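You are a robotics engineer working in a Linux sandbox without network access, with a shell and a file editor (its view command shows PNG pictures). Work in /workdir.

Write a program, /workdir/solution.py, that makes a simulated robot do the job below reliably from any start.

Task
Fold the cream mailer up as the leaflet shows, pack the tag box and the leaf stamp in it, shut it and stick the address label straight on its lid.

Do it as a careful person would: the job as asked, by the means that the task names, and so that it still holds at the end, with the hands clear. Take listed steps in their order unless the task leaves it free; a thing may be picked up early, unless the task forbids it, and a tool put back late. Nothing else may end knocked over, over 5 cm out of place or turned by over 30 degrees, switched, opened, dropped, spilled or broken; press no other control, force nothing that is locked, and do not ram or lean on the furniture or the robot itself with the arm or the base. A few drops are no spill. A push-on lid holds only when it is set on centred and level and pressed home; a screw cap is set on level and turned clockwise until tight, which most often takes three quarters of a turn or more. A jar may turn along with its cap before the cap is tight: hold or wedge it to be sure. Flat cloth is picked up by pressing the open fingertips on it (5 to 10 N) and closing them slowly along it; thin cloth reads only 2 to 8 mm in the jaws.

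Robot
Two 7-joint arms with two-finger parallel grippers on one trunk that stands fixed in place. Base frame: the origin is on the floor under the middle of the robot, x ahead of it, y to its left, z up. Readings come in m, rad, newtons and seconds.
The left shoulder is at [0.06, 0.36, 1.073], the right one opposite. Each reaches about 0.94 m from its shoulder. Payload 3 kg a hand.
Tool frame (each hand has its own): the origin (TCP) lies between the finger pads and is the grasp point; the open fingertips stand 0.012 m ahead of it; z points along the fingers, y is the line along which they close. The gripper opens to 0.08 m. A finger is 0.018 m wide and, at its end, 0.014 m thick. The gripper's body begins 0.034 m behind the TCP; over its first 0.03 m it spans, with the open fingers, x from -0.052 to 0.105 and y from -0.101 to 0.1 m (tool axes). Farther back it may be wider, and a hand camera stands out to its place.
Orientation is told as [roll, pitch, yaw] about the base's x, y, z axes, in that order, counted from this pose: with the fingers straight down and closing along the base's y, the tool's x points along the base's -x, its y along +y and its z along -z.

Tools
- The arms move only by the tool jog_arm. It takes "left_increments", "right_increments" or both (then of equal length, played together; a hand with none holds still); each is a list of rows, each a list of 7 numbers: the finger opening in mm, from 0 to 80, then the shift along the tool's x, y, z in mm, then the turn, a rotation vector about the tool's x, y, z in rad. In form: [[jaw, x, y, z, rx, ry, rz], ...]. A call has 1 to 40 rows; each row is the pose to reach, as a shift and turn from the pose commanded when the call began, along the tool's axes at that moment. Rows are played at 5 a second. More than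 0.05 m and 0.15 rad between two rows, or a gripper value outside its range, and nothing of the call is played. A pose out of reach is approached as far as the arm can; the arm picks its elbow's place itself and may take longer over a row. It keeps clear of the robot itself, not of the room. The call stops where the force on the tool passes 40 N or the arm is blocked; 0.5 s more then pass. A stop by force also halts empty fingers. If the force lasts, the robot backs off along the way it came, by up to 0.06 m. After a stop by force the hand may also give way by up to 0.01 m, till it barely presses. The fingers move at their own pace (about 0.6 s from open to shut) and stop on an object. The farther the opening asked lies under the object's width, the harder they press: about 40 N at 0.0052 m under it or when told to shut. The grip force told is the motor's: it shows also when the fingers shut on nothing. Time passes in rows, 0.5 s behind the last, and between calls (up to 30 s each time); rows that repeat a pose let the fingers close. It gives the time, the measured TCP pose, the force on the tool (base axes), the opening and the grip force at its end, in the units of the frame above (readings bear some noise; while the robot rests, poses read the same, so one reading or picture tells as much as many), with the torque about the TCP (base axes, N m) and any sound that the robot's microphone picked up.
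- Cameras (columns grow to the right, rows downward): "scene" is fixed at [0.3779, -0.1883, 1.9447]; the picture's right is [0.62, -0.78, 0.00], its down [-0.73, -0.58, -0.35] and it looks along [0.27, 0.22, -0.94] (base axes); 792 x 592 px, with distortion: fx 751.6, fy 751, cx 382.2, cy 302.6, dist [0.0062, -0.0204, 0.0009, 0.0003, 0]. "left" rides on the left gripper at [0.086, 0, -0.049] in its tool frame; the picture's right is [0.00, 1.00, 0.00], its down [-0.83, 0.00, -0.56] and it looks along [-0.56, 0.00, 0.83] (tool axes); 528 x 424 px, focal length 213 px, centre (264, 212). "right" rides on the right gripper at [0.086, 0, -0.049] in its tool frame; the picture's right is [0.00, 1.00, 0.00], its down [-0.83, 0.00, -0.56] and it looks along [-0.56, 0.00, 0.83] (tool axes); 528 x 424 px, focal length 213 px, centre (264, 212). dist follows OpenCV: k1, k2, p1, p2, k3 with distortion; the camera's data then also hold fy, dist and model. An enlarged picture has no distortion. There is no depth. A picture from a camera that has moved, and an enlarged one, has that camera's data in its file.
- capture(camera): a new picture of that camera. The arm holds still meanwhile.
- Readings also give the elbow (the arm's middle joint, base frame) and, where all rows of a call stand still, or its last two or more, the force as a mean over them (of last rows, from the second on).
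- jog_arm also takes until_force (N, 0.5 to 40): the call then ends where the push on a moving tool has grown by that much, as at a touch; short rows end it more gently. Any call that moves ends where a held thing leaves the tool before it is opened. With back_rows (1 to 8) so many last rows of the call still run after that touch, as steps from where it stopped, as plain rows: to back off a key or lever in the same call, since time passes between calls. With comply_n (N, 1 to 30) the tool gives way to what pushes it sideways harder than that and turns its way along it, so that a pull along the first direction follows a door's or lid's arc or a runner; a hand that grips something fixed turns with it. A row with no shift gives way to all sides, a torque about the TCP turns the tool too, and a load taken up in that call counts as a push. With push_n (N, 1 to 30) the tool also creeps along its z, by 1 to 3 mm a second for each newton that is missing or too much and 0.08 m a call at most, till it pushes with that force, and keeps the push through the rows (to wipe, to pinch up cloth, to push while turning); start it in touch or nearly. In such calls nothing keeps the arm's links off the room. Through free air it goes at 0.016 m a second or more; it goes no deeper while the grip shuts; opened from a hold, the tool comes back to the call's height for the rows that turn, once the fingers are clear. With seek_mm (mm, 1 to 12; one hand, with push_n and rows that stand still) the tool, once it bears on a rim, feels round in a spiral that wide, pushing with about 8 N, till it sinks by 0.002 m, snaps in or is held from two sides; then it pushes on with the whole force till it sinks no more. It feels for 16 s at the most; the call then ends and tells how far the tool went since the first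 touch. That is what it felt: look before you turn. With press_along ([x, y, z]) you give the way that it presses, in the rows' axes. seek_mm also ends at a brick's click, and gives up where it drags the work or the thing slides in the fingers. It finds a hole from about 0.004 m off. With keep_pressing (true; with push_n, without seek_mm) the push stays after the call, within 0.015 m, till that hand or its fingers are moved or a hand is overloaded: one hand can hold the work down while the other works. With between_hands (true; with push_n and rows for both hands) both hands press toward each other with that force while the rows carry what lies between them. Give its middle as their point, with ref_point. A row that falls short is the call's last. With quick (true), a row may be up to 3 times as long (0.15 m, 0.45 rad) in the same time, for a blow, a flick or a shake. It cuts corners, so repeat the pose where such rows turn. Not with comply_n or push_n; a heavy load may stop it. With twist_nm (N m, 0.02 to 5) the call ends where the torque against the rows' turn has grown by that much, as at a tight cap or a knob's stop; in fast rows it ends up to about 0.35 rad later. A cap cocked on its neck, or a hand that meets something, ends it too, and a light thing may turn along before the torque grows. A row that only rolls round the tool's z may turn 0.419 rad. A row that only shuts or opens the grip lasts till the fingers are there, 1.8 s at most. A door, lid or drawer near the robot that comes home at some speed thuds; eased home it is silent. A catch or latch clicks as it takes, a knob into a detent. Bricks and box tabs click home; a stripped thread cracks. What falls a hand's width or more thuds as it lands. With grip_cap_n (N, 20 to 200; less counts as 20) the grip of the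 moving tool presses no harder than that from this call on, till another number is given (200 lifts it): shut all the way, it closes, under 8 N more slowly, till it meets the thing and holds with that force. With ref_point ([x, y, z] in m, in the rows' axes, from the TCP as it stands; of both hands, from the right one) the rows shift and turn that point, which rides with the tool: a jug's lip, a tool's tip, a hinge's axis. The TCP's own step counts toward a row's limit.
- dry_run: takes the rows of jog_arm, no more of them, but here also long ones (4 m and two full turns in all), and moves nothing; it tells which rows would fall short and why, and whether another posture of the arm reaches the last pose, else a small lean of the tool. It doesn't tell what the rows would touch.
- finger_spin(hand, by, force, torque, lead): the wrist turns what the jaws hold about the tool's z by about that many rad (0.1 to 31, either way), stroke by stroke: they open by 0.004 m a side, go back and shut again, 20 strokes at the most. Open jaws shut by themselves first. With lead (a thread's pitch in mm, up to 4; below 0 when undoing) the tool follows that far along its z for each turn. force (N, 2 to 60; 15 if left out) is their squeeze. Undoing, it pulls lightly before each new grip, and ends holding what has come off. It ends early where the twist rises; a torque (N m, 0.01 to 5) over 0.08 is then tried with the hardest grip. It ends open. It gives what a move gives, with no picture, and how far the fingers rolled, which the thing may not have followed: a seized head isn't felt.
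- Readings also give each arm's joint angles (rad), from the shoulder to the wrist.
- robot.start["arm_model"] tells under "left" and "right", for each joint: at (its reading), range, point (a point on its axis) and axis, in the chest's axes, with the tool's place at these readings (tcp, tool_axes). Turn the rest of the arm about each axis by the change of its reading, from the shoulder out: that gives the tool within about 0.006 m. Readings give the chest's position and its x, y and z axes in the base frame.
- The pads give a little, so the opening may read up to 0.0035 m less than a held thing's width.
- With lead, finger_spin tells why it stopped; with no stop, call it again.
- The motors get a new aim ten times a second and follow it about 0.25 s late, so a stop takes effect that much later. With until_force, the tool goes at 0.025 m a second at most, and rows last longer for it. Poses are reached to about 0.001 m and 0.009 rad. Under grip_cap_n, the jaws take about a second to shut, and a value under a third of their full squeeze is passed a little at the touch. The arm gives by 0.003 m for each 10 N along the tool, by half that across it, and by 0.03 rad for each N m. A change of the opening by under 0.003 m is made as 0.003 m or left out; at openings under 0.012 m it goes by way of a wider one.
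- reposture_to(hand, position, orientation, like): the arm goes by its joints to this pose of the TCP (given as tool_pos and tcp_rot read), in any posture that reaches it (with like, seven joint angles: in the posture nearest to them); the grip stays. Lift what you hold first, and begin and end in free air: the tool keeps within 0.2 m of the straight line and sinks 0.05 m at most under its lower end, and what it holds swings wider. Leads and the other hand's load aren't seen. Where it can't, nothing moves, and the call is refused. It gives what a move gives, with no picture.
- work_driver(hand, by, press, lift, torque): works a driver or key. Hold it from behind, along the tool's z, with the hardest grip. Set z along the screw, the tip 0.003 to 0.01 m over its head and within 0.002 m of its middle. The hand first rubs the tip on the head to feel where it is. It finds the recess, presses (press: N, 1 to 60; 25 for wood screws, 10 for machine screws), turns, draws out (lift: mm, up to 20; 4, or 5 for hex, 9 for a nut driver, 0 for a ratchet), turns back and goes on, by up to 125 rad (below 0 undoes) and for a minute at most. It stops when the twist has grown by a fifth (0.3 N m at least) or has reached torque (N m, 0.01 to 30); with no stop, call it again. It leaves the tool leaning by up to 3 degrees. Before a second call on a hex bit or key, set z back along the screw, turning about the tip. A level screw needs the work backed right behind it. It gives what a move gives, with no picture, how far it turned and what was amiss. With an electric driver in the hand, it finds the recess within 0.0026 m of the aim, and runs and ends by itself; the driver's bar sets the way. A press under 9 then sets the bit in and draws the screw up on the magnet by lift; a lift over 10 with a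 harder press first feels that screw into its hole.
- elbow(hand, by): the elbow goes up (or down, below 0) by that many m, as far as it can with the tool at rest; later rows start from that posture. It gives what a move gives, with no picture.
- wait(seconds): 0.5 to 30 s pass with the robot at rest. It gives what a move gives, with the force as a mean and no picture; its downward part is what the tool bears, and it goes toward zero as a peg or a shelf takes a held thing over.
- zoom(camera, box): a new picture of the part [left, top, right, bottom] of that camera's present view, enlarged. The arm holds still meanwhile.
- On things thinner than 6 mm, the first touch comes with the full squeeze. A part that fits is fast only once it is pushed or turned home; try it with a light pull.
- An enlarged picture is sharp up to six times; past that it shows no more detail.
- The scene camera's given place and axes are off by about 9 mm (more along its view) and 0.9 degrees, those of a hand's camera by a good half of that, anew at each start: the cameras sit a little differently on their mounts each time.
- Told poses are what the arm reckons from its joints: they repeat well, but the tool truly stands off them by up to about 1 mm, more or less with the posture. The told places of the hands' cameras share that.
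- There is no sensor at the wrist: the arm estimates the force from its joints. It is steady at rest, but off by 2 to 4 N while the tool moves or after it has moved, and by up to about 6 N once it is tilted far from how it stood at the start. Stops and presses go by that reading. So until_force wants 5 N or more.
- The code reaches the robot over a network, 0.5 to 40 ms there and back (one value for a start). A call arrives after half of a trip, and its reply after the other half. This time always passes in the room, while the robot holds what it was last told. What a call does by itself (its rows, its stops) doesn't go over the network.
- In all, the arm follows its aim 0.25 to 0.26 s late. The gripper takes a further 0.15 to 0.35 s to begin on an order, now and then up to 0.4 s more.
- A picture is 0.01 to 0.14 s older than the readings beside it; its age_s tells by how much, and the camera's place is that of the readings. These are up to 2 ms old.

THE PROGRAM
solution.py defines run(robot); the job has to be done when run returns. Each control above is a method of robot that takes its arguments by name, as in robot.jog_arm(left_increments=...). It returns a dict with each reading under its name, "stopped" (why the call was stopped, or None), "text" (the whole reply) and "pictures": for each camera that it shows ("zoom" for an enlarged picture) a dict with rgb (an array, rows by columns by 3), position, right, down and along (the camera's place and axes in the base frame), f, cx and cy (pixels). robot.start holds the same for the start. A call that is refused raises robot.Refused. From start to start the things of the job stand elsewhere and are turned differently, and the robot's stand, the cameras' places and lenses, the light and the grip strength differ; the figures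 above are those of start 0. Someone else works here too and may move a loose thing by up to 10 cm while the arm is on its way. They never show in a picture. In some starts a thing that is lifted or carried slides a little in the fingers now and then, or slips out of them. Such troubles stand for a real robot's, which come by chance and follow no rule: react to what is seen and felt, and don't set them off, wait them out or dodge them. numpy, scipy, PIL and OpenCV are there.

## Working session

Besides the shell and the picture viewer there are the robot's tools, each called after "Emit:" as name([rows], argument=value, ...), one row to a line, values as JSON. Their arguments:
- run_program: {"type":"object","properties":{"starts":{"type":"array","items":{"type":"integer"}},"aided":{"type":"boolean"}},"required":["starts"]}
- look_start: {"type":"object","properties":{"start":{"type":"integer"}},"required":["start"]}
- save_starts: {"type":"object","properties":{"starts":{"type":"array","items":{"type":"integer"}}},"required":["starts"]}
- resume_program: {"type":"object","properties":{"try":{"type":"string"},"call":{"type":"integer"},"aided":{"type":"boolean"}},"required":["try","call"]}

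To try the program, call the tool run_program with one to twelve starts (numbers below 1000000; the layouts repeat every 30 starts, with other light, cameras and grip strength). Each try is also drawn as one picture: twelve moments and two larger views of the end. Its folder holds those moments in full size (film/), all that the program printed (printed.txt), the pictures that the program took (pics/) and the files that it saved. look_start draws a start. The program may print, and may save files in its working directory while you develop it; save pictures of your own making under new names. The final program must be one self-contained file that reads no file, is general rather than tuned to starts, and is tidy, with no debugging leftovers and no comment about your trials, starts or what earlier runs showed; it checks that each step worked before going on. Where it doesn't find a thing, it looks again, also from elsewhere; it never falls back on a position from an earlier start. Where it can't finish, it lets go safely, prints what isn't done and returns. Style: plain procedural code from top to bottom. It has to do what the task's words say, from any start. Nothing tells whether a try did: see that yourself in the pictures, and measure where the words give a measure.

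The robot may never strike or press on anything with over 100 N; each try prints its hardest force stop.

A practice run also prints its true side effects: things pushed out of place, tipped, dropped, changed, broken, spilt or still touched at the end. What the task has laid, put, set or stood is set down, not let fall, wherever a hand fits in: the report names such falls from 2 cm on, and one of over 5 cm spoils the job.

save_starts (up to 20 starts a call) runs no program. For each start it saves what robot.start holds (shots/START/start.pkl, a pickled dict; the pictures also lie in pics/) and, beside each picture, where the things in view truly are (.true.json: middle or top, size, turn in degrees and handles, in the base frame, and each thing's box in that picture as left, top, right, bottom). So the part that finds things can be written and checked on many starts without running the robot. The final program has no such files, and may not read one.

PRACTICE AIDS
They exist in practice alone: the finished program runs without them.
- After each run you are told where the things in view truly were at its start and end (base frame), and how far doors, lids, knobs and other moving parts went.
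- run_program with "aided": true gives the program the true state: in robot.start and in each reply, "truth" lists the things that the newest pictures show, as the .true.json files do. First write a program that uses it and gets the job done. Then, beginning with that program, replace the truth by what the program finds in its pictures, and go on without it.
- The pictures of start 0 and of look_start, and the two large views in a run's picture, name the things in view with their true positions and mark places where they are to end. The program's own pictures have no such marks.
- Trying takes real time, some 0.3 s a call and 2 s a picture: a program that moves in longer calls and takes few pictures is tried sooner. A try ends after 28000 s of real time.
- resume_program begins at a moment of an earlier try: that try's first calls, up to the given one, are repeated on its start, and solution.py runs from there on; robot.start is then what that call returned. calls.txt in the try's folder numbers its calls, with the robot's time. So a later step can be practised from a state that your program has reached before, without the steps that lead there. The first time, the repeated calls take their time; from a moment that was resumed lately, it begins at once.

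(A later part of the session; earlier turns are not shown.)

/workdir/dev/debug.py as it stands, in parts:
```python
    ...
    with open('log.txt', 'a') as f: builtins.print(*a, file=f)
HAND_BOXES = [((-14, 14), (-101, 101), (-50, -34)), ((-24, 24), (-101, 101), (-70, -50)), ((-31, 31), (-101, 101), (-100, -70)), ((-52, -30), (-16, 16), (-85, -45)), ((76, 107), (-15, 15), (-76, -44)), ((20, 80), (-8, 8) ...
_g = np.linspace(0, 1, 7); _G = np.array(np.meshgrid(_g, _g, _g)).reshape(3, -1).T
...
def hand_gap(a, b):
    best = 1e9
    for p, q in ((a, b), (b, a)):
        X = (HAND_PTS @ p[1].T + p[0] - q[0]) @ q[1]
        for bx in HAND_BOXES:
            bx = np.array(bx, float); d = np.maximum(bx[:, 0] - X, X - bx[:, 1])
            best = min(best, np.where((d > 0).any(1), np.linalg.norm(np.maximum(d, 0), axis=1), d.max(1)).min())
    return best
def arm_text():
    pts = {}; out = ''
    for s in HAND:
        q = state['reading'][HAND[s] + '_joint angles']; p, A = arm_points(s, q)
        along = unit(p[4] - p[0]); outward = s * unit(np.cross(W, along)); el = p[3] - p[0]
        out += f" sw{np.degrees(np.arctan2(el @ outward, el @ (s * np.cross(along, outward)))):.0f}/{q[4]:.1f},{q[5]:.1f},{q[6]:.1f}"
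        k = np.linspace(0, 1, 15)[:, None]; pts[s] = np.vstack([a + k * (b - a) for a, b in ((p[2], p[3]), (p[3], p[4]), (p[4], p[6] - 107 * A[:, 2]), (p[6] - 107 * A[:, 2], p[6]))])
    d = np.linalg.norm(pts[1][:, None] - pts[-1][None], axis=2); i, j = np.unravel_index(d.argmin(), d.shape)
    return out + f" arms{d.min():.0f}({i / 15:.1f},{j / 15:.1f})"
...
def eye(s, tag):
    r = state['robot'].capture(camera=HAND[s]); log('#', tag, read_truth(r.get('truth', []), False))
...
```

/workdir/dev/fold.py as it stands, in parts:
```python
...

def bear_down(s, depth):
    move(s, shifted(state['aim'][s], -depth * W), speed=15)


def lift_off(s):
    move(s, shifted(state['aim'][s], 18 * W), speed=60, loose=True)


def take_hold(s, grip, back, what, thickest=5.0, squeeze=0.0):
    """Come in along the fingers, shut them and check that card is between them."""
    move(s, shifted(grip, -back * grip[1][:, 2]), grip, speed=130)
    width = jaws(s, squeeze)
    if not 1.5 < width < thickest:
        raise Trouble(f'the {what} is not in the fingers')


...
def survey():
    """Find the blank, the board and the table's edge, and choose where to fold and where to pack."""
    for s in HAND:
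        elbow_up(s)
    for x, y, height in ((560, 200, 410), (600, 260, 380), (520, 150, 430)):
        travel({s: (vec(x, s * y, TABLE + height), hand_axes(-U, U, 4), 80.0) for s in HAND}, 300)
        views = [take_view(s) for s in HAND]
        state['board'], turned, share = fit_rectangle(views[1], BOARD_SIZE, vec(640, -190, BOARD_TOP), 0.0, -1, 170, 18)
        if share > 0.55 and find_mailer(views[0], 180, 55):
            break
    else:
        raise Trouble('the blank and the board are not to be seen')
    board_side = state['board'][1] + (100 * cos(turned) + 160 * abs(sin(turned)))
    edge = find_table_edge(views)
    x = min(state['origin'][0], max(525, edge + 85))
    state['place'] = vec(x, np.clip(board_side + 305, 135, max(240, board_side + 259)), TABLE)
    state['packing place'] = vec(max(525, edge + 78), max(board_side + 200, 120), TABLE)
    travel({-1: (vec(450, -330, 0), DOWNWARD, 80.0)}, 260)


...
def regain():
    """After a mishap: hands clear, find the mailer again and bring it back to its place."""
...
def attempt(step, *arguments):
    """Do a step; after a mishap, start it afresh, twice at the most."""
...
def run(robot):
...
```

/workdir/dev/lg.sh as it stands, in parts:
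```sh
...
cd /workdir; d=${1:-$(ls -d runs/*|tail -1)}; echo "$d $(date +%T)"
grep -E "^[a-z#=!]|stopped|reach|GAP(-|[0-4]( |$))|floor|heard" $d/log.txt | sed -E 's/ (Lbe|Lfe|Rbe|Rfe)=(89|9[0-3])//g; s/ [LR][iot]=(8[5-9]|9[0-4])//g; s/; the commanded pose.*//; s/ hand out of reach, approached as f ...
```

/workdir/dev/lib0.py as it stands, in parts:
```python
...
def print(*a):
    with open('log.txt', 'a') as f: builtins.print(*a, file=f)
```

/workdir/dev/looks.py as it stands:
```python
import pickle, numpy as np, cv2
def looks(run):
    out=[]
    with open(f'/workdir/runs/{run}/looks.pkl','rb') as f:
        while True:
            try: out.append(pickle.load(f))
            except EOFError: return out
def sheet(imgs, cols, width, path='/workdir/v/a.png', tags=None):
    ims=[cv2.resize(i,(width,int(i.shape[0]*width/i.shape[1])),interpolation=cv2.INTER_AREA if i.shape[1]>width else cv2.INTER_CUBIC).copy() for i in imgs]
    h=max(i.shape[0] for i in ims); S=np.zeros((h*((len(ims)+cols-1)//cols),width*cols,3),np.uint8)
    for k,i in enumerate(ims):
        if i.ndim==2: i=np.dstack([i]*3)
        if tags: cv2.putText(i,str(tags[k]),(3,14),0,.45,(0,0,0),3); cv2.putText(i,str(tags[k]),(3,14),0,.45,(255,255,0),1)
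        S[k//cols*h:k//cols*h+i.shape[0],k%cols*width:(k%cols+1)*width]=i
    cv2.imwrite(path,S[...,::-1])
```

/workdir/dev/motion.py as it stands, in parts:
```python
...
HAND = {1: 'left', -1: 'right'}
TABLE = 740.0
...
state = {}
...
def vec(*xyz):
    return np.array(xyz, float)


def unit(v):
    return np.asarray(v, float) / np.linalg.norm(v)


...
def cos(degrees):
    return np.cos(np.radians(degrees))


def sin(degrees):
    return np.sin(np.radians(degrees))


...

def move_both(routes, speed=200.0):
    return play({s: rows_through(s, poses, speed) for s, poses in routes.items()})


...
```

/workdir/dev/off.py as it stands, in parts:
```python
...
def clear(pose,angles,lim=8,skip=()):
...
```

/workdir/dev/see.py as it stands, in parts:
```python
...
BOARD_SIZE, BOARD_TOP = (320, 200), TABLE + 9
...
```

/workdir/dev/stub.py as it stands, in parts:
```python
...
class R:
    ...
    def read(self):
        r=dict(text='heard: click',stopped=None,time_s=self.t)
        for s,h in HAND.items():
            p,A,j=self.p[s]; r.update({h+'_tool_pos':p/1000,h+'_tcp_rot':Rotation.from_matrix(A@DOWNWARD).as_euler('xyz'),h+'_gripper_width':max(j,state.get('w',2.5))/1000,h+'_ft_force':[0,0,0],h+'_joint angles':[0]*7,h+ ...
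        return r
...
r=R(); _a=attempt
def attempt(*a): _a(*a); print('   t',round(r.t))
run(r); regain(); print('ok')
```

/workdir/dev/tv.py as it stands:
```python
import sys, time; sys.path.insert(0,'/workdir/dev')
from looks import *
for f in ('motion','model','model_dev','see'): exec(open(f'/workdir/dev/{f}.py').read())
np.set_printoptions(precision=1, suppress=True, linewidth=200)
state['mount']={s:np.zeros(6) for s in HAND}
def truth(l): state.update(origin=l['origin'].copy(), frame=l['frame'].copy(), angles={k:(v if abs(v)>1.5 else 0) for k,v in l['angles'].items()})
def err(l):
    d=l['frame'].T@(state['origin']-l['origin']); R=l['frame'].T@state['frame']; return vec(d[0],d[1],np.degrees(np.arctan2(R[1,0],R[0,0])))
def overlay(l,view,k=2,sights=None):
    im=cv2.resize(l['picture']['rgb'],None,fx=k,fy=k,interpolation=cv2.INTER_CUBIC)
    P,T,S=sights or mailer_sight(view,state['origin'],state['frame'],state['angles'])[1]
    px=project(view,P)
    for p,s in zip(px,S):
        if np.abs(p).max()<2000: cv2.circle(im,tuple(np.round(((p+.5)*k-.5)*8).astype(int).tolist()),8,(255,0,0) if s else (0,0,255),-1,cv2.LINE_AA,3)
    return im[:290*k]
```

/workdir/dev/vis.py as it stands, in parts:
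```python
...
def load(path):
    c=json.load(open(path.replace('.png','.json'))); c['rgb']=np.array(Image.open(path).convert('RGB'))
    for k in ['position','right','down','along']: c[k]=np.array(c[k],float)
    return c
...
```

View /workdir/v/a.png

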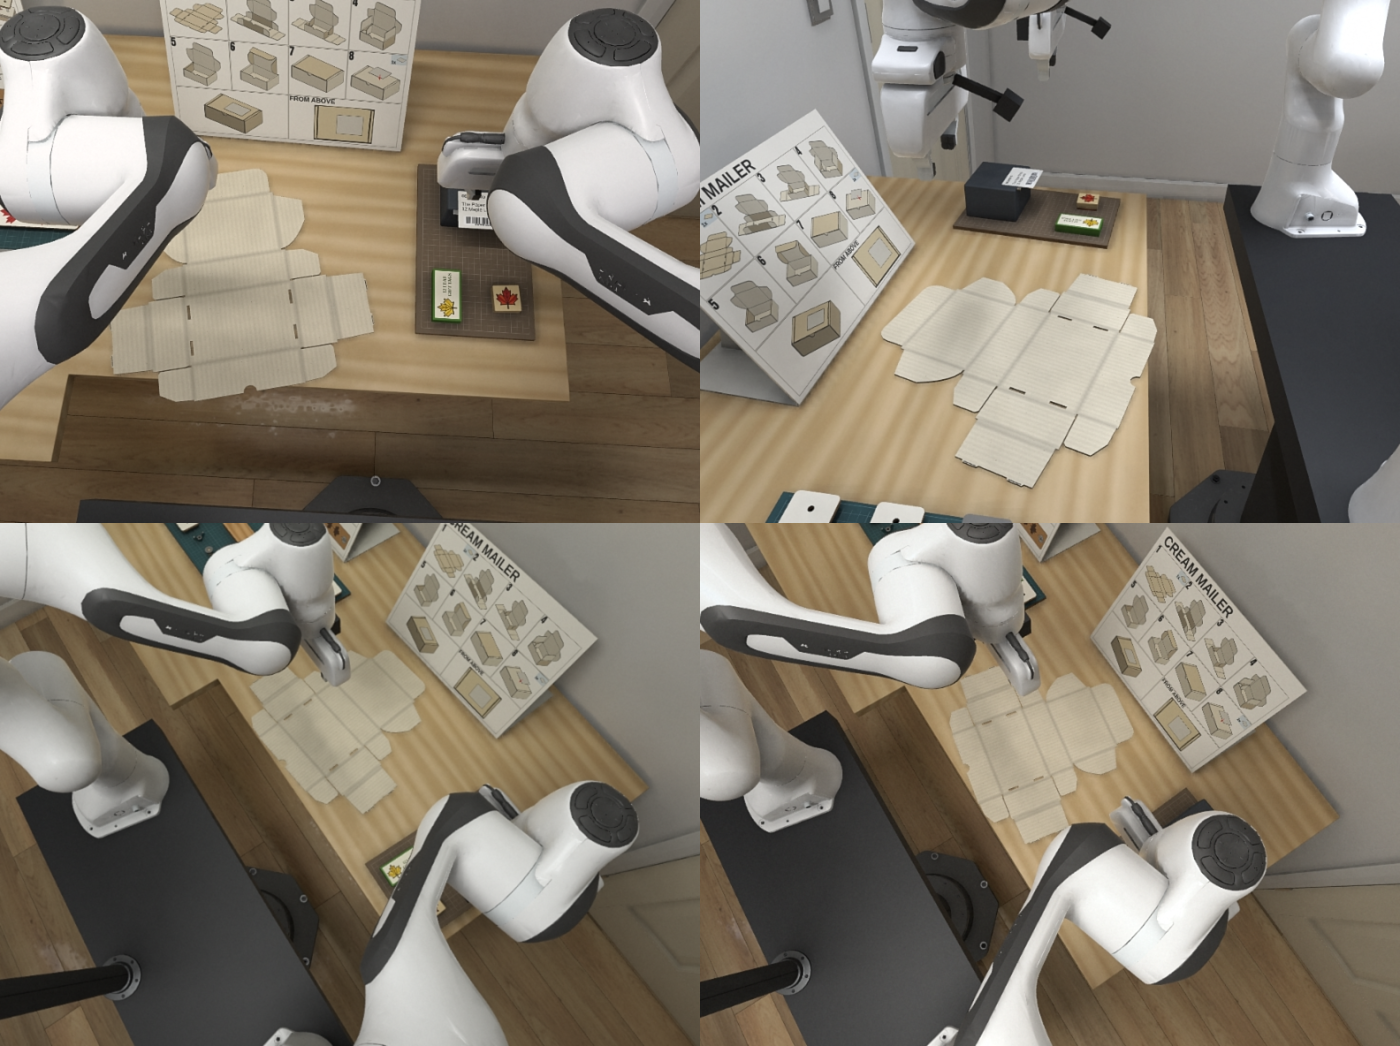

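```bash
cd /workdir
cat > dev/arms.py <<'E'
# offline: reach, joint margins and arm distance over the whole job.  usage: arms.py x y packx packy swivel
import sys
src=open('/workdir/dev/stub.py').read().replace("run(r); regain(); print('ok')","").replace("def attempt(*a): _a(*a); print('   t',round(r.t))","")
exec(src); exec(open('/workdir/dev/kin.py').read())
import re as _re
ARM_MODEL=eval(_re.search(r"ARM_MODEL = (.*)",open('/workdir/dev/debug.py').read()).group(1))
dbg=open('/workdir/dev/debug.py').read(); exec(dbg[dbg.index('HAND_BOXES ='):dbg.index('def arm_text')])
x,y,px,py,sw=map(float,sys.argv[1:6]); rec=[]
def log(*a): pass
def trace(b):
    f=sys._getframe(1); names=[]
    while f: names.append((f.f_code.co_name,f.f_lineno)); f=f.f_back
    where=[n for n in names if n[0] not in ('play','move','move_both','travel','jaws','trace','attempt','run','<module>','take_hold','let_go','bear_down','lift_off','settle','press')]
    n=len(next(iter(b.values())))
    for k in sorted({n-1,*range(n-1,-1,-5)}): rec.append((where[0],{s:b[s][k] if s in b else state['aim'][s] for s in HAND}))
_sv=survey
def survey():
    _sv(); state['place']=vec(x,y,TABLE); state['packing place']=vec(px,py,TABLE); state['board']=vec(px+100,py-300,BOARD_TOP); rec.clear()
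r=R(); run(r)
state['arms']=ARM_MODEL; state['chest']=vec(0,0,1073),np.eye(3)
def ik(s,pose,sw):
    # wrist centre by fixed-point iteration: elbow on its circle at the given swivel
    S=vec(60,s*360,1073); z=pose[1][:,2]; top=pose[0]-207*z; E=S+300*W
    for _ in range(25):
        d=E-top; d=unit(d-(d@z)*z); Wc=top+88*d; D=np.linalg.norm(Wc-S); al=unit(Wc-S); out=s*unit(np.cross(W,al)); up=s*np.cross(al,out)
        a=(326.6**2-392.8**2+min(D,719)**2)/(2*min(D,719)); h=np.sqrt(max(326.6**2-a*a,0)); E=S+a*al+h*(cos(sw)*up+sin(sw)*out)
    fore=unit(Wc-E); q6=np.degrees(np.arctan2(fore@-d,fore@z))-12
    return S,E,Wc,top,pose[0]-100*z,D,q6
k=np.linspace(0,1,15)[:,None]; worst={}
for where,poses in rec:
    P={s:ik(s,poses[s],sw) for s in HAND}
    pts={s:np.vstack([a+k*(b-a) for a,b in ((P[s][1],P[s][2]),(P[s][2],P[s][3]),(P[s][3],P[s][4]))]) for s in HAND}
    d=np.linalg.norm(pts[1][:,None]-pts[-1][None],axis=2); d[38:,:]+=35; d[:,38:]+=35
    w=worst.setdefault(where,dict(arms=999,reach=0,gap=999))
    w['arms']=min(w['arms'],d.min()); w['reach']=max(w['reach'],P[1][5],P[-1][5])
    if np.linalg.norm(poses[1][0]-poses[-1][0])<260: w['gap']=min(w['gap'],hand_gap(poses[1],poses[-1]))
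print(sys.argv[1:],'; '.join(f"{w[0]}:{w[1]} "+' '.join(f'{n}={v[n]:.0f}' for n,bad in (('arms',v['arms']<205),('reach',v['reach']>690),('gap',v['gap']<10)) if bad) for w,v in worst.items() if v['arms']<205 or v['reach']>690 or v['gap']<10))
E
for a in "450 240 525 185 -10" "480 135 525 120 -10" "525 200 525 140 -10" "590 175 585 120 -10" "590 240 585 180 -10" "450 240 525 185 -45"; do python3 dev/arms.py $a; done; grep -n "^def " dev/fold.py | awk -F'[:( ]' '{printf "%s:%s ", $1,$3}'
```

```text
['450', '240', '525', '185', '-10'] lift_edge:199 arms=201; lift_edge:203 arms=188 gap=8; fold_front_wall:270 arms=170; fold_front_wall:272 arms=176; fold_front_ear:313 arms=171; fold_front_ear:315 arms=177; raise_back_wall:330 arms=161; raise_back_wall:332 arms=116 gap=9; raise_back_wall:335 arms=116 gap=9; hold_lid:61 arms=186; roll_over:383 arms=150; roll_over:385 arms=150
['480', '135', '525', '120', '-10'] raise_flap:212 arms=197; lift_edge:196 arms=196; lift_edge:197 arms=194; lift_edge:199 arms=187; lift_edge:203 arms=173 gap=8; stand_front_wall:284 arms=197; stand_front_wall:287 arms=200; fold_front_wall:269 arms=201; fold_front_wall:270 arms=157; fold_front_wall:272 arms=162; stand_front_wall:289 arms=195; fold_front_ear:313 arms=189; fold_front_ear:315 arms=200; raise_back_wall:330 arms=198; raise_back_wall:332 arms=187 gap=9; raise_back_wall:335 arms=187 gap=9; roll_over:383 arms=165; roll_over:385 arms=165; shut_lid:541 reach=699
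['525', '200', '525', '140', '-10'] lift_edge:199 arms=198; lift_edge:203 arms=185 gap=8; fold_front_wall:270 arms=167; fold_front_wall:272 arms=173; fold_front_ear:313 arms=185; fold_front_ear:315 arms=190; raise_back_wall:330 arms=184; raise_back_wall:332 arms=165 gap=9; raise_back_wall:335 arms=165 gap=9; roll_over:383 arms=163; roll_over:385 arms=163; shut_lid:541 reach=693
['590', '175', '585', '120', '-10'] lift_edge:199 arms=198; lift_edge:203 arms=185 gap=8; fold_front_wall:270 arms=168; fold_front_wall:272 arms=173; fold_front_ear:313 arms=189; fold_front_ear:315 arms=199; raise_back_wall:330 arms=193; raise_back_wall:331 reach=720; raise_back_wall:332 arms=188 gap=9; raise_back_wall:335 arms=188 gap=9; roll_over:383 arms=174; roll_over:385 arms=174; shut_lid:541 reach=755; shut_lid:542 reach=714; shut_lid:544 reach=708
['590', '240', '585', '180', '-10'] raise_flap:212 reach=711; feel_table:179 reach=695; feel_table:181 reach=695; feel_table:182 reach=696; feel_table:184 reach=695; lift_edge:196 reach=711; lift_edge:197 reach=711; lift_edge:199 reach=711; lift_edge:203 arms=199 reach=711 gap=8; lift_edge:205 reach=711; fold_back_ear:236 reach=693; stand_front_wall:281 reach=711; stand_front_wall:284 reach=708; stand_front_wall:287 reach=712; fold_front_wall:269 reach=712; fold_front_wall:270 arms=180 reach=712; fold_front_wall:272 arms=187 reach=712; stand_front_wall:289 reach=712; stand_front_wall:286 reach=701; fold_front_ear:313 arms=183; fold_front_ear:315 arms=189; raise_back_wall:330 arms=179; raise_back_wall:331 reach=715; raise_back_wall:332 arms=169 gap=9; raise_back_wall:335 arms=169 gap=9; roll_over:383 arms=168 reach=715; roll_over:385 arms=168 reach=715; pack:456 reach=690; pack:457 reach=692; pack:459 reach=692; shut_lid:541 reach=741; shut_lid:542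 reach=699; shut_lid:544 reach=693
['450', '240', '525', '185', '-45'] calibrate_cameras:165 arms=152; crease_side:248 arms=170; raise_flap:212 arms=171; feel_table:179 arms=166; feel_table:181 arms=165; feel_table:182 arms=163; feel_table:184 arms=167; lift_edge:196 arms=187; lift_edge:197 arms=187; lift_edge:199 arms=186; lift_edge:203 arms=174 gap=8; lift_edge:205 arms=174; fold_back_ear:235 arms=188; fold_back_ear:236 arms=183; fold_back_ear:238 arms=180; fold_back_ear:239 arms=173; crease_side:252 arms=195; stand_front_wall:284 arms=201; stand_front_wall:287 arms=203; fold_front_wall:269 arms=197; fold_front_wall:270 arms=145; fold_front_wall:272 arms=166; stand_front_wall:289 arms=200; hold_front_wall:47 arms=205; hold_front_wall:48 arms=175; fold_front_ear:310 arms=178; fold_front_ear:311 arms=194; fold_front_ear:313 arms=148; fold_front_ear:315 arms=150; fold_front_ear:316 arms=175; fold_front_ear:308 arms=175; raise_back_wall:330 arms=127; raise_back_wall:331 arms=162; raise_back_wall:332 arms=119 gap=9; raise_back_wall:335 arms=118 gap=9; hold_lid:61 arms=138; hold_lid:62 arms=164; hold_lid:63 arms=164; raise_back_wall:337 arms=164; roll_over:379 arms=177; elbow_up:158 arms=177; roll_over:383 arms=127; roll_over:385 arms=127; roll_over:386 arms=173; roll_over:389 arms=179; roll_over:390 arms=182; roll_over:391 arms=177; seat_tabs:344 arms=174; seat_tabs:346 arms=171; roll_over:393 arms=161; inspect:12 arms=180; close_right_side:415 arms=189; view_down_on:246 arms=194; hold_side_wall:54 arms=185; hold_side_wall:55 arms=183; fold_wing:509 arms=201; fold_wing:511 arms=177; fold_wing:513 arms=177; fold_wing:514 arms=183; fold_wing:505 arms=180; stick_label:597 arms=193; dab:578 arms=185; dab:579 arms=183; stick_label:599 arms=183; stick_label:600 arms=183
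5:park 10:inspect 16:press 24:bear_down 28:lift_off 32:take_hold 40:let_go 45:hold_front_wall 51:hold_side_wall 58:hold_lid 66:release 83:survey 103:locate 112:in_place 116:slide_blank 134:carry_tray 143:regain 159:calibrate_cameras 176:feel_table 190:lift_edge 208:raise_flap 221:fold_back_ear 244:crease_side 255:fold_front_wall 275:stand_front_wall 296:fold_front_ear 320:raise_back_wall 340:seat_tabs 359:roll_over 400:close_left_side 408:close_right_side 423:pick_up 436:pack 468:fold_tuck 493:fold_wing 518:shut_lid 558:pick_label 576:dab 582:stick_label 613:attempt 624:run 
```

```bash
cd /workdir; python3 - <<'E'
import re,glob
for run in sorted(glob.glob('runs/056*')):
    A=[l.split() for l in open(run+'/arms.txt')]; step=''; steps={}; meet=set()
    for l in open(run+'/log.txt'):
        if l.startswith('=='): step=l[3:].strip()
        m=re.match(r'\s+(t\d+)',l)
        if m:
            steps[m.group(1)]=step
            if 'other arm' in l: meet.add(m.group(1))
    out={}
    for a in A:
        d=int(re.match(r'arms(\d+)',a[3]).group(1))
        if d<192: out.setdefault(steps.get(a[0],'?')[:22],[]).append((d,a[3][a[3].index('('):]+a[1].split('/')[0]+a[2].split('/')[0]+('M' if a[0] in meet else '')))
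    print(run[-2:],{k:min(v) for k,v in out.items()})
    sw={}
    for a in A: sw.setdefault(steps.get(a[0],'?')[:12],[]).append([int(x.split('/')[0][2:]) for x in a[1:3]])
    print('    sw',' '.join(f"{k}:{min(x[0] for x in v)}/{min(x[1] for x in v)}" for k,v in sw.items()))
E
```

```text
t0 {'stand the front wall u': (140, '(3.9,3.9)sw-29sw48'), 'fold the right front e': (164, '(3.9,3.9)sw17sw21'), 'fold the left front ea': (165, '(3.9,3.9)sw13sw22')}
    sw find the bla:-1/-12 slide it wit:-1/-12 measure it:-1/9 crease its l:4/32 crease its r:13/7 stand the fr:-29/17 fold the rig:6/15 fold the lef:5/15 raise the ba:-179/5
33 {'stand the front wall u': (138, '(3.9,3.9)sw-66sw26'), 'fold the right front e': (166, '(3.9,3.9)sw-37sw9'), 'fold the left front ea': (165, '(3.9,3.9)sw-6sw11'), 'raise the back wall an': (174, '(1.9,3.5)sw-8sw11')}
    sw find the bla:-1/-3 slide it wit:-5/0 measure it:-5/-1 crease its l:0/12 crease its r:-1/-4 stand the fr:-66/3 fold the rig:-45/3 fold the lef:-42/4 raise the ba:-42/10
43 {'stand the front wall u': (140, '(3.9,3.9)sw5sw28'), 'fold the right front e': (167, '(3.9,3.9)sw43sw4'), 'fold the left front ea': (169, '(3.9,3.9)sw43sw7'), 'raise the back wall an': (179, '(3.7,3.9)sw41sw7'), 'lock the right side': (173, '(3.9,3.9)sw47sw-14'), 'stick the label on': (183, '(3.9,3.9)sw40sw4')}
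    sw find the bla:-1/-1 slide it wit:-8/4 measure it:-8/-2 crease its l:4/14 crease its r:4/-8 stand the fr:-12/1 fold the rig:-18/-4 fold the lef:-11/-11 raise the ba:28/0 lock the rig:34/-15 pack the tag:34/-11 pack the lea:34/-10 fold the tuc:-23/-1 shut the lid:-12/-1 stick the la:22/-16
46 {'stand the front wall u': (140, '(3.9,3.9)sw-21sw33'), 'fold the right front e': (167, '(3.9,3.9)sw19sw8'), 'fold the left front ea': (168, '(3.9,3.9)sw16sw11'), 'raise the back wall an': (178, '(3.7,3.9)sw-1sw11'), 'lock the right side': (172, '(1.9,2.9)sw10sw-19M')}
    sw find the bla:-1/-1 slide it wit:-5/3 measure it:-5/-1 crease its l:5/15 crease its r:7/-7 stand the fr:-21/3 fold the rig:8/4 fold the lef:3/5 raise the ba:-1/-1 lock the rig:-30/-19
47 {'stand the front wall u': (140, '(3.9,3.9)sw-22sw34'), 'fold the right front e': (168, '(3.9,3.9)sw10sw12'), 'fold the left front ea': (169, '(3.9,3.9)sw7sw14')}
    sw find the bla:-1/-1 slide it wit:-4/-1 measure it:-3/1 crease its l:1/18 crease its r:5/-3 stand the fr:-22/6 fold the rig:-3/1 fold the lef:2/7 raise the ba:-175/1
56 {'crease its left side': (169, '(1.7,2.9)sw-39sw19'), 'stand the front wall u': (138, '(3.9,3.9)sw-83sw26'), 'fold the right front e': (164, '(1.9,2.9)sw-50sw19M'), 'fold the left front ea': (168, '(3.9,3.9)sw11sw18'), 'raise the back wall an': (105, '(1.9,3.9)sw-20sw48M'), 'lock the right side': (163, '(1.9,2.9)sw10sw15'), 'stick the label on': (184, '(3.9,3.9)sw43sw28')}
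    sw find the bla:-3/0 slide it wit:-58/1 measure it:-55/-1 crease its l:-40/15 crease its r:-15/-3 stand the fr:-93/2 fold the rig:-70/1 fold the lef:-83/-8 raise the ba:-43/-10 lock the rig:-25/-10 pack the tag:-13/6 pack the lea:-13/3 fold the tuc:-31/0 shut the lid:-15/0 stick the la:25/0
59 {}
    sw find the bla:-2/0 slide it wit:-9/2 measure it:-16/-2
61 {'stand the front wall u': (142, '(3.9,3.9)sw17sw30'), 'fold the right front e': (167, '(3.9,3.9)sw8sw8'), 'fold the left front ea': (168, '(3.9,3.9)sw5sw10'), 'raise the back wall an': (177, '(3.7,3.9)sw-2sw11'), 'lock the right side': (166, '(1.9,2.9)sw-8sw-14'), 'stick the label on': (183, '(3.9,3.9)sw-8sw10')}
    sw find the bla:-1/-1 slide it wit:-4/1 measure it:-3/0 crease its l:3/17 crease its r:3/-4 stand the fr:-8/3 fold the rig:-4/-6 fold the lef:-12/-10 raise the ba:-7/0 lock the rig:-8/-14 pack the tag:2/-14 pack the lea:2/-15 fold the tuc:0/-7 shut the lid:-12/0 stick the la:-18/-23
```

```bash
cd /workdir; for s in 0 47 33 43 61 56 46; do echo "-- $s"; awk '/stand the front/{p=1} /fold the right front/{p=0} p' runs/056_start$s/log.txt | sed -E 's/ (Lbe|Rbe)=(89|9[0-3])//g; s/ tilt 0//; s/  +/ /g; s/\[ /[/g; s/; the commanded.*//' | grep -E " R\[.*F|stopped|L\[-[0-3][0-9]? .*rF|^# " | cut -c1-130; done
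```

```text
-- 0
 t228 R[10 -30 18] e[0.7 0.5 11.4] F[-6 -4 21]
# hold d[8.4 -0.5] dyaw -2.1 z0 F=44 Ri=40
 t250 R[14 -33 18] e[1.2 0.2 11.4] F[-6 -4 21]
 t259 L[-32 -4 45] e[-4.2 0.4 8.8] F[0 2 5] GAP11 stopped in row 24 (right hand): force 40 N
 t260 R[16 -33 18] e[4. -0.1 11.6] F[-4 -6 27] (lF[0 3 4]) GAP13
# hold d[4.5 2.5] dyaw -0.5 z0 F=136 Lfe=-4 Rfe=-4 Ri=40
 t282 R[6 -34 21] e[-1.3 0.1 -3.2] F[1 -3 8]
-- 47
 t314 R[10 -31 18] e[1.1 0.3 11.2] F[-4 -6 23]
# hold d[7. -0.3] dyaw -1.0 z0 F=46 Ri=38 Rt=4
 t336 R[14 -32 18] e[1.4 0.4 11.1] F[-5 -5 22]
 t345 L[-32 -6 45] e[-4.1 -2.1 9.1] GAP11 stopped in row 24 (right hand): force 40 N
 t347 R[16 -33 18] e[3.3 0.1 11.2] F[2 1 28] GAP12
# hold d[7. 1.2] dyaw -0.7 z0 F=135 Lfe=-2 Rfe=-2 Ri=37 Rt=4
 t371 R[4 -36 21] e[-0.6 -1.6 -3.8] F[4 -2 3]
-- 33
 t323 R[10 -31 18] e[0.3 0.1 11. ] F[-7 -8 29]
 t332 L[-125 27 13] e[-22.7 2.7 -41.8] (rF[-1 -2 9]) GAP13 stopped in row 3 (right hand): force 40 N
 t334 R[13 -30 18] e[2.8 -0.8 11.3] F[-4 -7 35]
# hold d[6.3 -1.7] dyaw -1.2 z0 Ri=41
 t340 L[-160 24 87] e[-21.6 0.4 -38. ] F[-4 -2 -3] j27.5 (rF[-3 -3 4]) stopped in row 3 (right hand): force 40 N
 t342 R[14 -29 20] e[3.6 0.2 13. ] F[-2 -4 7] stopped in row 5 (right hand): force 40 N
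# hold d[14.4 -2.3] dyaw -1.6 z2 tilt 1 F=40 Ri=41
 t364 R[12 -33 18] e[-0.2 -0.4 11.3] F[-8 -9 28]
 t375 L[-32 -5 40] e[-4. -0.6 4.2] F[-9 1 7] (rF[-7 -8 27]) GAP11
# hold d[1.1 0.5] dyaw -0.0 z0 F=145 Lfe=-25 Rfe=-25 Ri=41
-- 43
 t281 R[11 -31 18] e[1.3 -0.1 10.9] F[-3 -5 20]
# hold d[5.9 0.5] dyaw -1.3 z0 F=46 Ri=41
 t304 R[14 -32 17] e[1.4 0.5 10.8] F[-5 -4 22]
 t314 L[-30 -4 41] e[-2.7 0. 4.9] F[-10 1 13] (rF[-2 1 20]) GAP11
# hold d[0.2 1.7] dyaw -0.3 z0 F=146 Lfe=-28 Rfe=-28 Ri=41
-- 61
 t300 R[11 -31 18] e[1.7 -0.2 11.1] F[-6 -6 22]
# hold d[6.5 -0.6] dyaw -1.3 z0 F=45 Ri=40
 t323 R[14 -32 18] e[1.7 0.5 11.1] F[-9 -6 21]
 t333 L[-31 -3 44] e[-3.4 0.7 8.3] F[-1 -1 6] GAP11 stopped in row 24 (right hand): force 40 N
 t334 R[17 -32 18] e[4.2 1. 11.2] F[0 -1 24] (lF[-2 -1 6]) GAP13
# hold d[1.5 2.3] dyaw -0.3 z0 F=139 Lfe=-10 Rfe=-10 Ri=40
-- 56
 t304 R[10 -31 17] e[0.8 -0.1 10.7] F[-7 -8 25]
# hold d[7.5 0.1] dyaw -2.0 z0 F=45 Ri=41
 t322 R[14 -31 20] e[5.4 0.7 12.9] F[0 -3 7] stopped in row 4 (right hand): force 42 N
 t326 R[12 -33 29] F[-2 -3 -1]
 t329 R[13 -33 18] e[0.5 0.3 11.2] F[-8 -7 24]
 t338 L[-30 -4 40] e[-2.5 -0. 4.3] F[-7 0 11] (rF[-6 -7 23]) GAP11
# hold d[0.6 0.3] dyaw 0.1 z0 F=145 Lfe=-25 Rfe=-25 Ri=41
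-- 46
 t233 R[10 -30 18] e[0.8 0.4 11.2] F[-5 -5 21]
# hold d[5. -0.8] dyaw -1.2 z0 F=46 Ri=37 Rt=4
 t256 R[13 -33 18] e[0.8 0.4 11.3] F[-7 -6 21]
 t265 L[-31 -4 41] e[-3.1 -0.4 4.9] F[-14 2 12] (rF[-1 2 17]) GAP11
# hold d[-1.4 0.8] dyaw -0.9 z0 F=147 Lfe=-28 Rfe=-28 Ri=37 Rt=4
```

```bash
cd /workdir; cat > /tmp/t3.py <<'E'
exec(open('dev/tv.py').read())
ims=[]
for run in ('056_start43','056_start56','056_start61'):
    L=looks(run); k=[i for i,l in enumerate(L) if l['kind']=='stick_label'][0]
    for j in (k-2,k,k+1): ims.append(L[j]['picture']['rgb'])
    l=L[k]; x=l['true']['address label']; print(x, l['frame'].T@(1000*np.array(x['centre'])-l['origin']))
sheet(ims,3,528)
E
python3 /tmp/t3.py; for s in 43 56 61; do awk '/stick the label/{p=1} p' runs/056_start$s/log.txt | grep -A9 "thing#" | cut -c1-120; done
```

```text
{'name': 'address label', 'centre': [0.526, 0.211, 0.856], 'size': [0.084, 0.066, 0.0], 'yaw': -90.0, 'tilt': 35, 'foot_top_z': [0.83, 0.882]} [  2.2 -11.  116. ]
{'name': 'address label', 'centre': [0.52, 0.174, 0.854], 'size': [0.084, 0.066, 0.0], 'yaw': -90.0, 'tilt': 35, 'foot_top_z': [0.828, 0.88]} [ -0.9  -8.  114. ]
{'name': 'address label', 'centre': [0.533, 0.113, 0.854], 'size': [0.084, 0.066, 0.0], 'yaw': -87.0, 'tilt': 35, 'foot_top_z': [0.828, 0.88]} [  1.6 -10.1 114. ]
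thing#55 label [630.5 -82.7 824. ] -9.5 share 0.98 [-1.5 -0.7  0. ] -100.0
  t839 R[  69 -379  190] j25.7
  t841 R[  72 -357   97] j25.7
  t843 R[  75 -341   94] j25.7
  t844 R[  74 -340   95] F[-3  2  4]
  t847 R[  60 -338  149]
  t848 L[-10 112 262] j78.9
look#56 l share 0.92  err[0.6 1.2 0.4] 
  t851 R[-28 -45 161]
  t852 R[-28 -46 141]
thing#60 label [ 647.8 -113.4  824. ] -2.5 share 0.97 [-0.2 -0.4  0. ] -93.0
  t888 R[ 101 -375  190] j25.8
  t890 R[ 101 -353   96] j25.8
  t891 R[ 102 -335   93] j25.8
  t893 R[ 102 -336   95] e[-0.1 -0.9  1.5] F[-2 -4  4]
  t896 R[  86 -334  149]
  t897 L[-10 112 262] j79.2
look#61 l share 0.92  err[-0.2  2.5  0.2] 
  t900 R[-29 -46 160]
  t900 R[-29 -46 140]
thing#66 label [ 750.4 -190.3  824. ] 1.8 share 0.97 [-0.6 -1.3  0. ] -88.0
  t1126 R[ 178 -399  190] F[-2  0  5] j25.7
  t1127 R[ 179 -377   96] j25.7
  t1128 R[ 179 -359   93] F[-4 -1  3] j25.7
  t1130 R[ 179 -361   95] e[ 0.4 -0.6  1.7] F[-2 -1  5]
  t1132 R[ 164 -359  149] F[-3  1  3]
  t1134 L[-10 111 262] j79.4
look#67 l share 0.95  err[0.4 0.2 0.1] 
  t1137 R[-28 -45 159] F[-3 -1  4]
  t1138 R[-28 -45 160] F[-3 -1  4]
```

View /workdir/v/a.png

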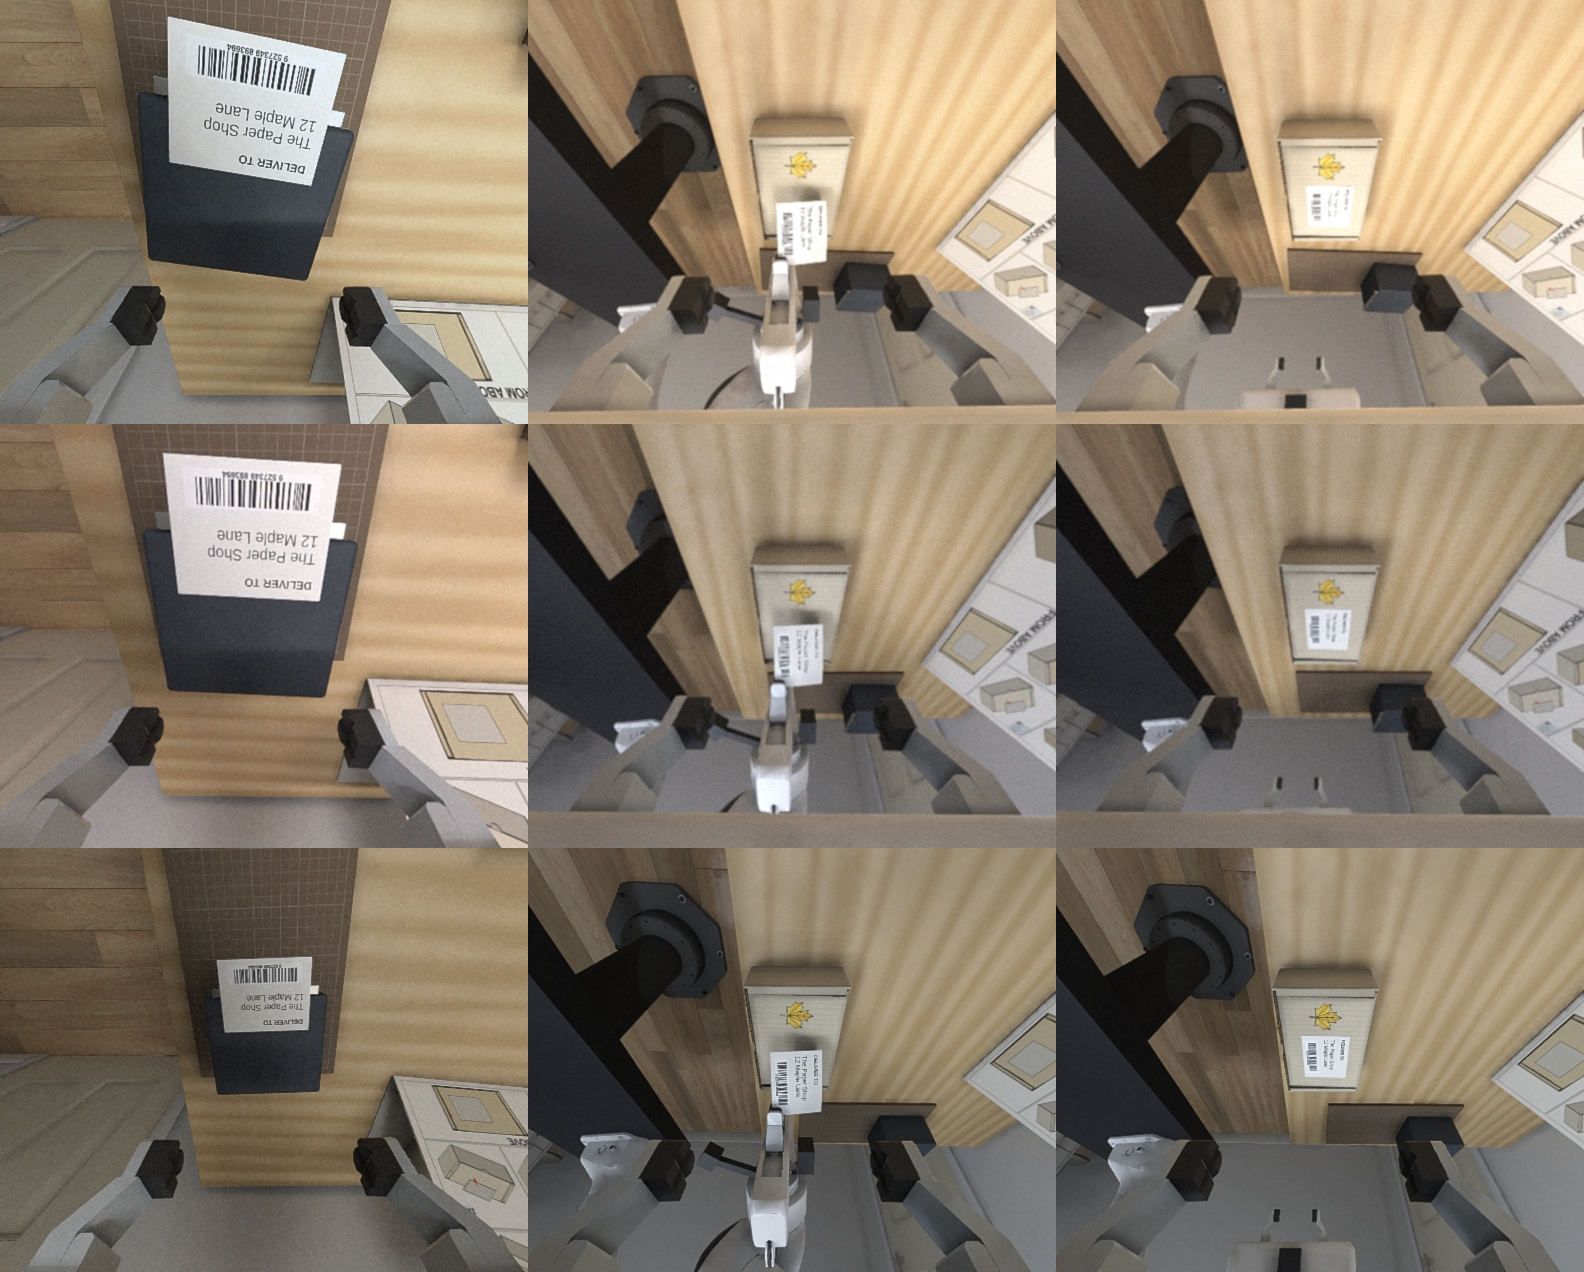

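```bash
cd /workdir; cat > /tmp/t4.py <<'E'
exec(open('dev/tv.py').read())
for run in ('056_start43','056_start56','056_start61','053_start2'):
    last=None
    for k,l in enumerate(looks(run)):
        x=l['true'].get('label feeder')
        if x and (x['centre'],x['yaw'])!=last: last=(x['centre'],x['yaw']); print(run,k,l['kind'],l['names'],l['s'],round(l['t']),last,l['origin'])
E
python3 /tmp/t4.py; awk '/fold the right wing/{p=1} /shut the lid/{p=0} p' runs/056_start43/log.txt | cut -c1-140;  python3 - <<'E'
import json,numpy as np
for s in range(30):
    t=json.load(open(f'/workdir/shots/{s}/pics/000_scene.true.json')); t=t if isinstance(t,list) else t.get('things',t); d={x['name']:x for x in t}
    if 'label feeder' not in d: print(s,'-'); continue
    B=[x for n,x in d.items() if 'board' in n and x['centre'][1]<0][0]; f=d['label feeder']; print(s,'board',np.round(np.array(B['centre'][:2])*1000),B['yaw'],'feeder',np.round(np.array(f['centre'][:2])*1000),f['yaw'],end=' | ' if s%2==0 else '\n')
E
```

```text
056_start43 0 survey () 1 5 ([0.672, -0.094, 0.786], -95.0) [559. 347. 740.]
056_start43 54 view_down_on ('label',) -1 831 ([0.681, -0.091, 0.786], -100.0) [524. 222. 740.]
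056_start56 0 survey () 1 3 ([0.695, -0.117, 0.786], -90.0) [454. 276. 740.]
056_start56 59 view_down_on ('label',) -1 880 ([0.698, -0.115, 0.786], -93.0) [521. 182. 740.]
056_start61 0 survey () 1 4 ([0.801, -0.188, 0.786], -88.0) [600. 258. 740.]
== fold the right wing
  t749 R[ -50 -200  169] j69.6
  t754 L[-48  90 130] j32.3
  t756 L[-40  90  52] j32.3
  t757 L[-41  90  52] j9.6
  t758 L[-41  90  52] e[-0.1  0.2  5.1] F[ 0 -1 18] j9.6
  t760 R[ -11 -112  262] j79.5 (lF[ 0 -1 16])
look#49 r share 0.75 ('wing', -1)=0 err[-1.4 -0.3  0.2] true 1
  t762 R[ -50 -204  241] (lF[-1 -1 14])
  t766 R[  97 -130  125] (lF[-1 -1 15])
  t770 R[ 36 -61 121] (lF[ 0  0 13])
# hold d[3.4 1.4] dyaw 0.8 z2 tilt 1 F=90 Lbe=90 Lfe=90 Li=101 Lo=90 Lt=79 Rbe=90 Rt=87 Rwg=154 lid=-2 tuck=72
  t785 R[  33 -165  121] (lF[ 1  0 13])
  t788 R[ -50 -199  170] j69.6 (lF[ 1  0 13])
  t790 R[ -10 -112  262] j79.5 (lF[ 1  0 12])
look#50 r share 0.75 ('wing', -1)=92 err[-1.1 -0.8 -0.5] true 91
  t793 L[-39  91  50] e[0.6 0.9 3.3] j28.4
  t794 L[-51  90 106] j28.4
0 -
1 -
2 board [ 544. -283.] -85.0 feeder [ 630. -275.] -85.0 | 3 board [ 578. -286.] -96.0 feeder [ 664. -294.] -96.0
4 board [ 705. -228.] -94.0 feeder [ 791. -235.] -94.0 | 5 board [ 607. -296.] -91.0 feeder [ 693. -298.] -91.0
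6 -
7 board [ 735. -131.] -88.0 feeder [ 821. -129.] -88.0
8 board [ 655. -125.] -92.0 feeder [ 741. -128.] -92.0 | 9 board [ 611. -224.] -88.0 feeder [ 697. -222.] -88.0
10 board [ 664. -228.] -90.0 feeder [ 750. -228.] -90.0 | 11 board [ 599. -190.] -89.0 feeder [ 685. -188.] -89.0
12 board [ 621. -233.] -87.0 feeder [ 707. -229.] -87.0 | 13 board [586. -87.] -95.0 feeder [672. -94.] -95.0
14 board [ 600. -175.] -88.0 feeder [ 686. -172.] -88.0 | Traceback (most recent call last):
  File "/tmp/t4.py", line 6, in <module>
    if x and (x['centre'],x['yaw'])!=last: last=(x['centre'],x['yaw']); print(run,k,l['kind'],l['names'],l['s'],round(l['t']),last,l['origin'])
                                                                                                                      ~^^^^^
KeyError: 't'
Traceback (most recent call last):
  File "<stdin>", line 5, in <module>
IndexError: list index out of range
```

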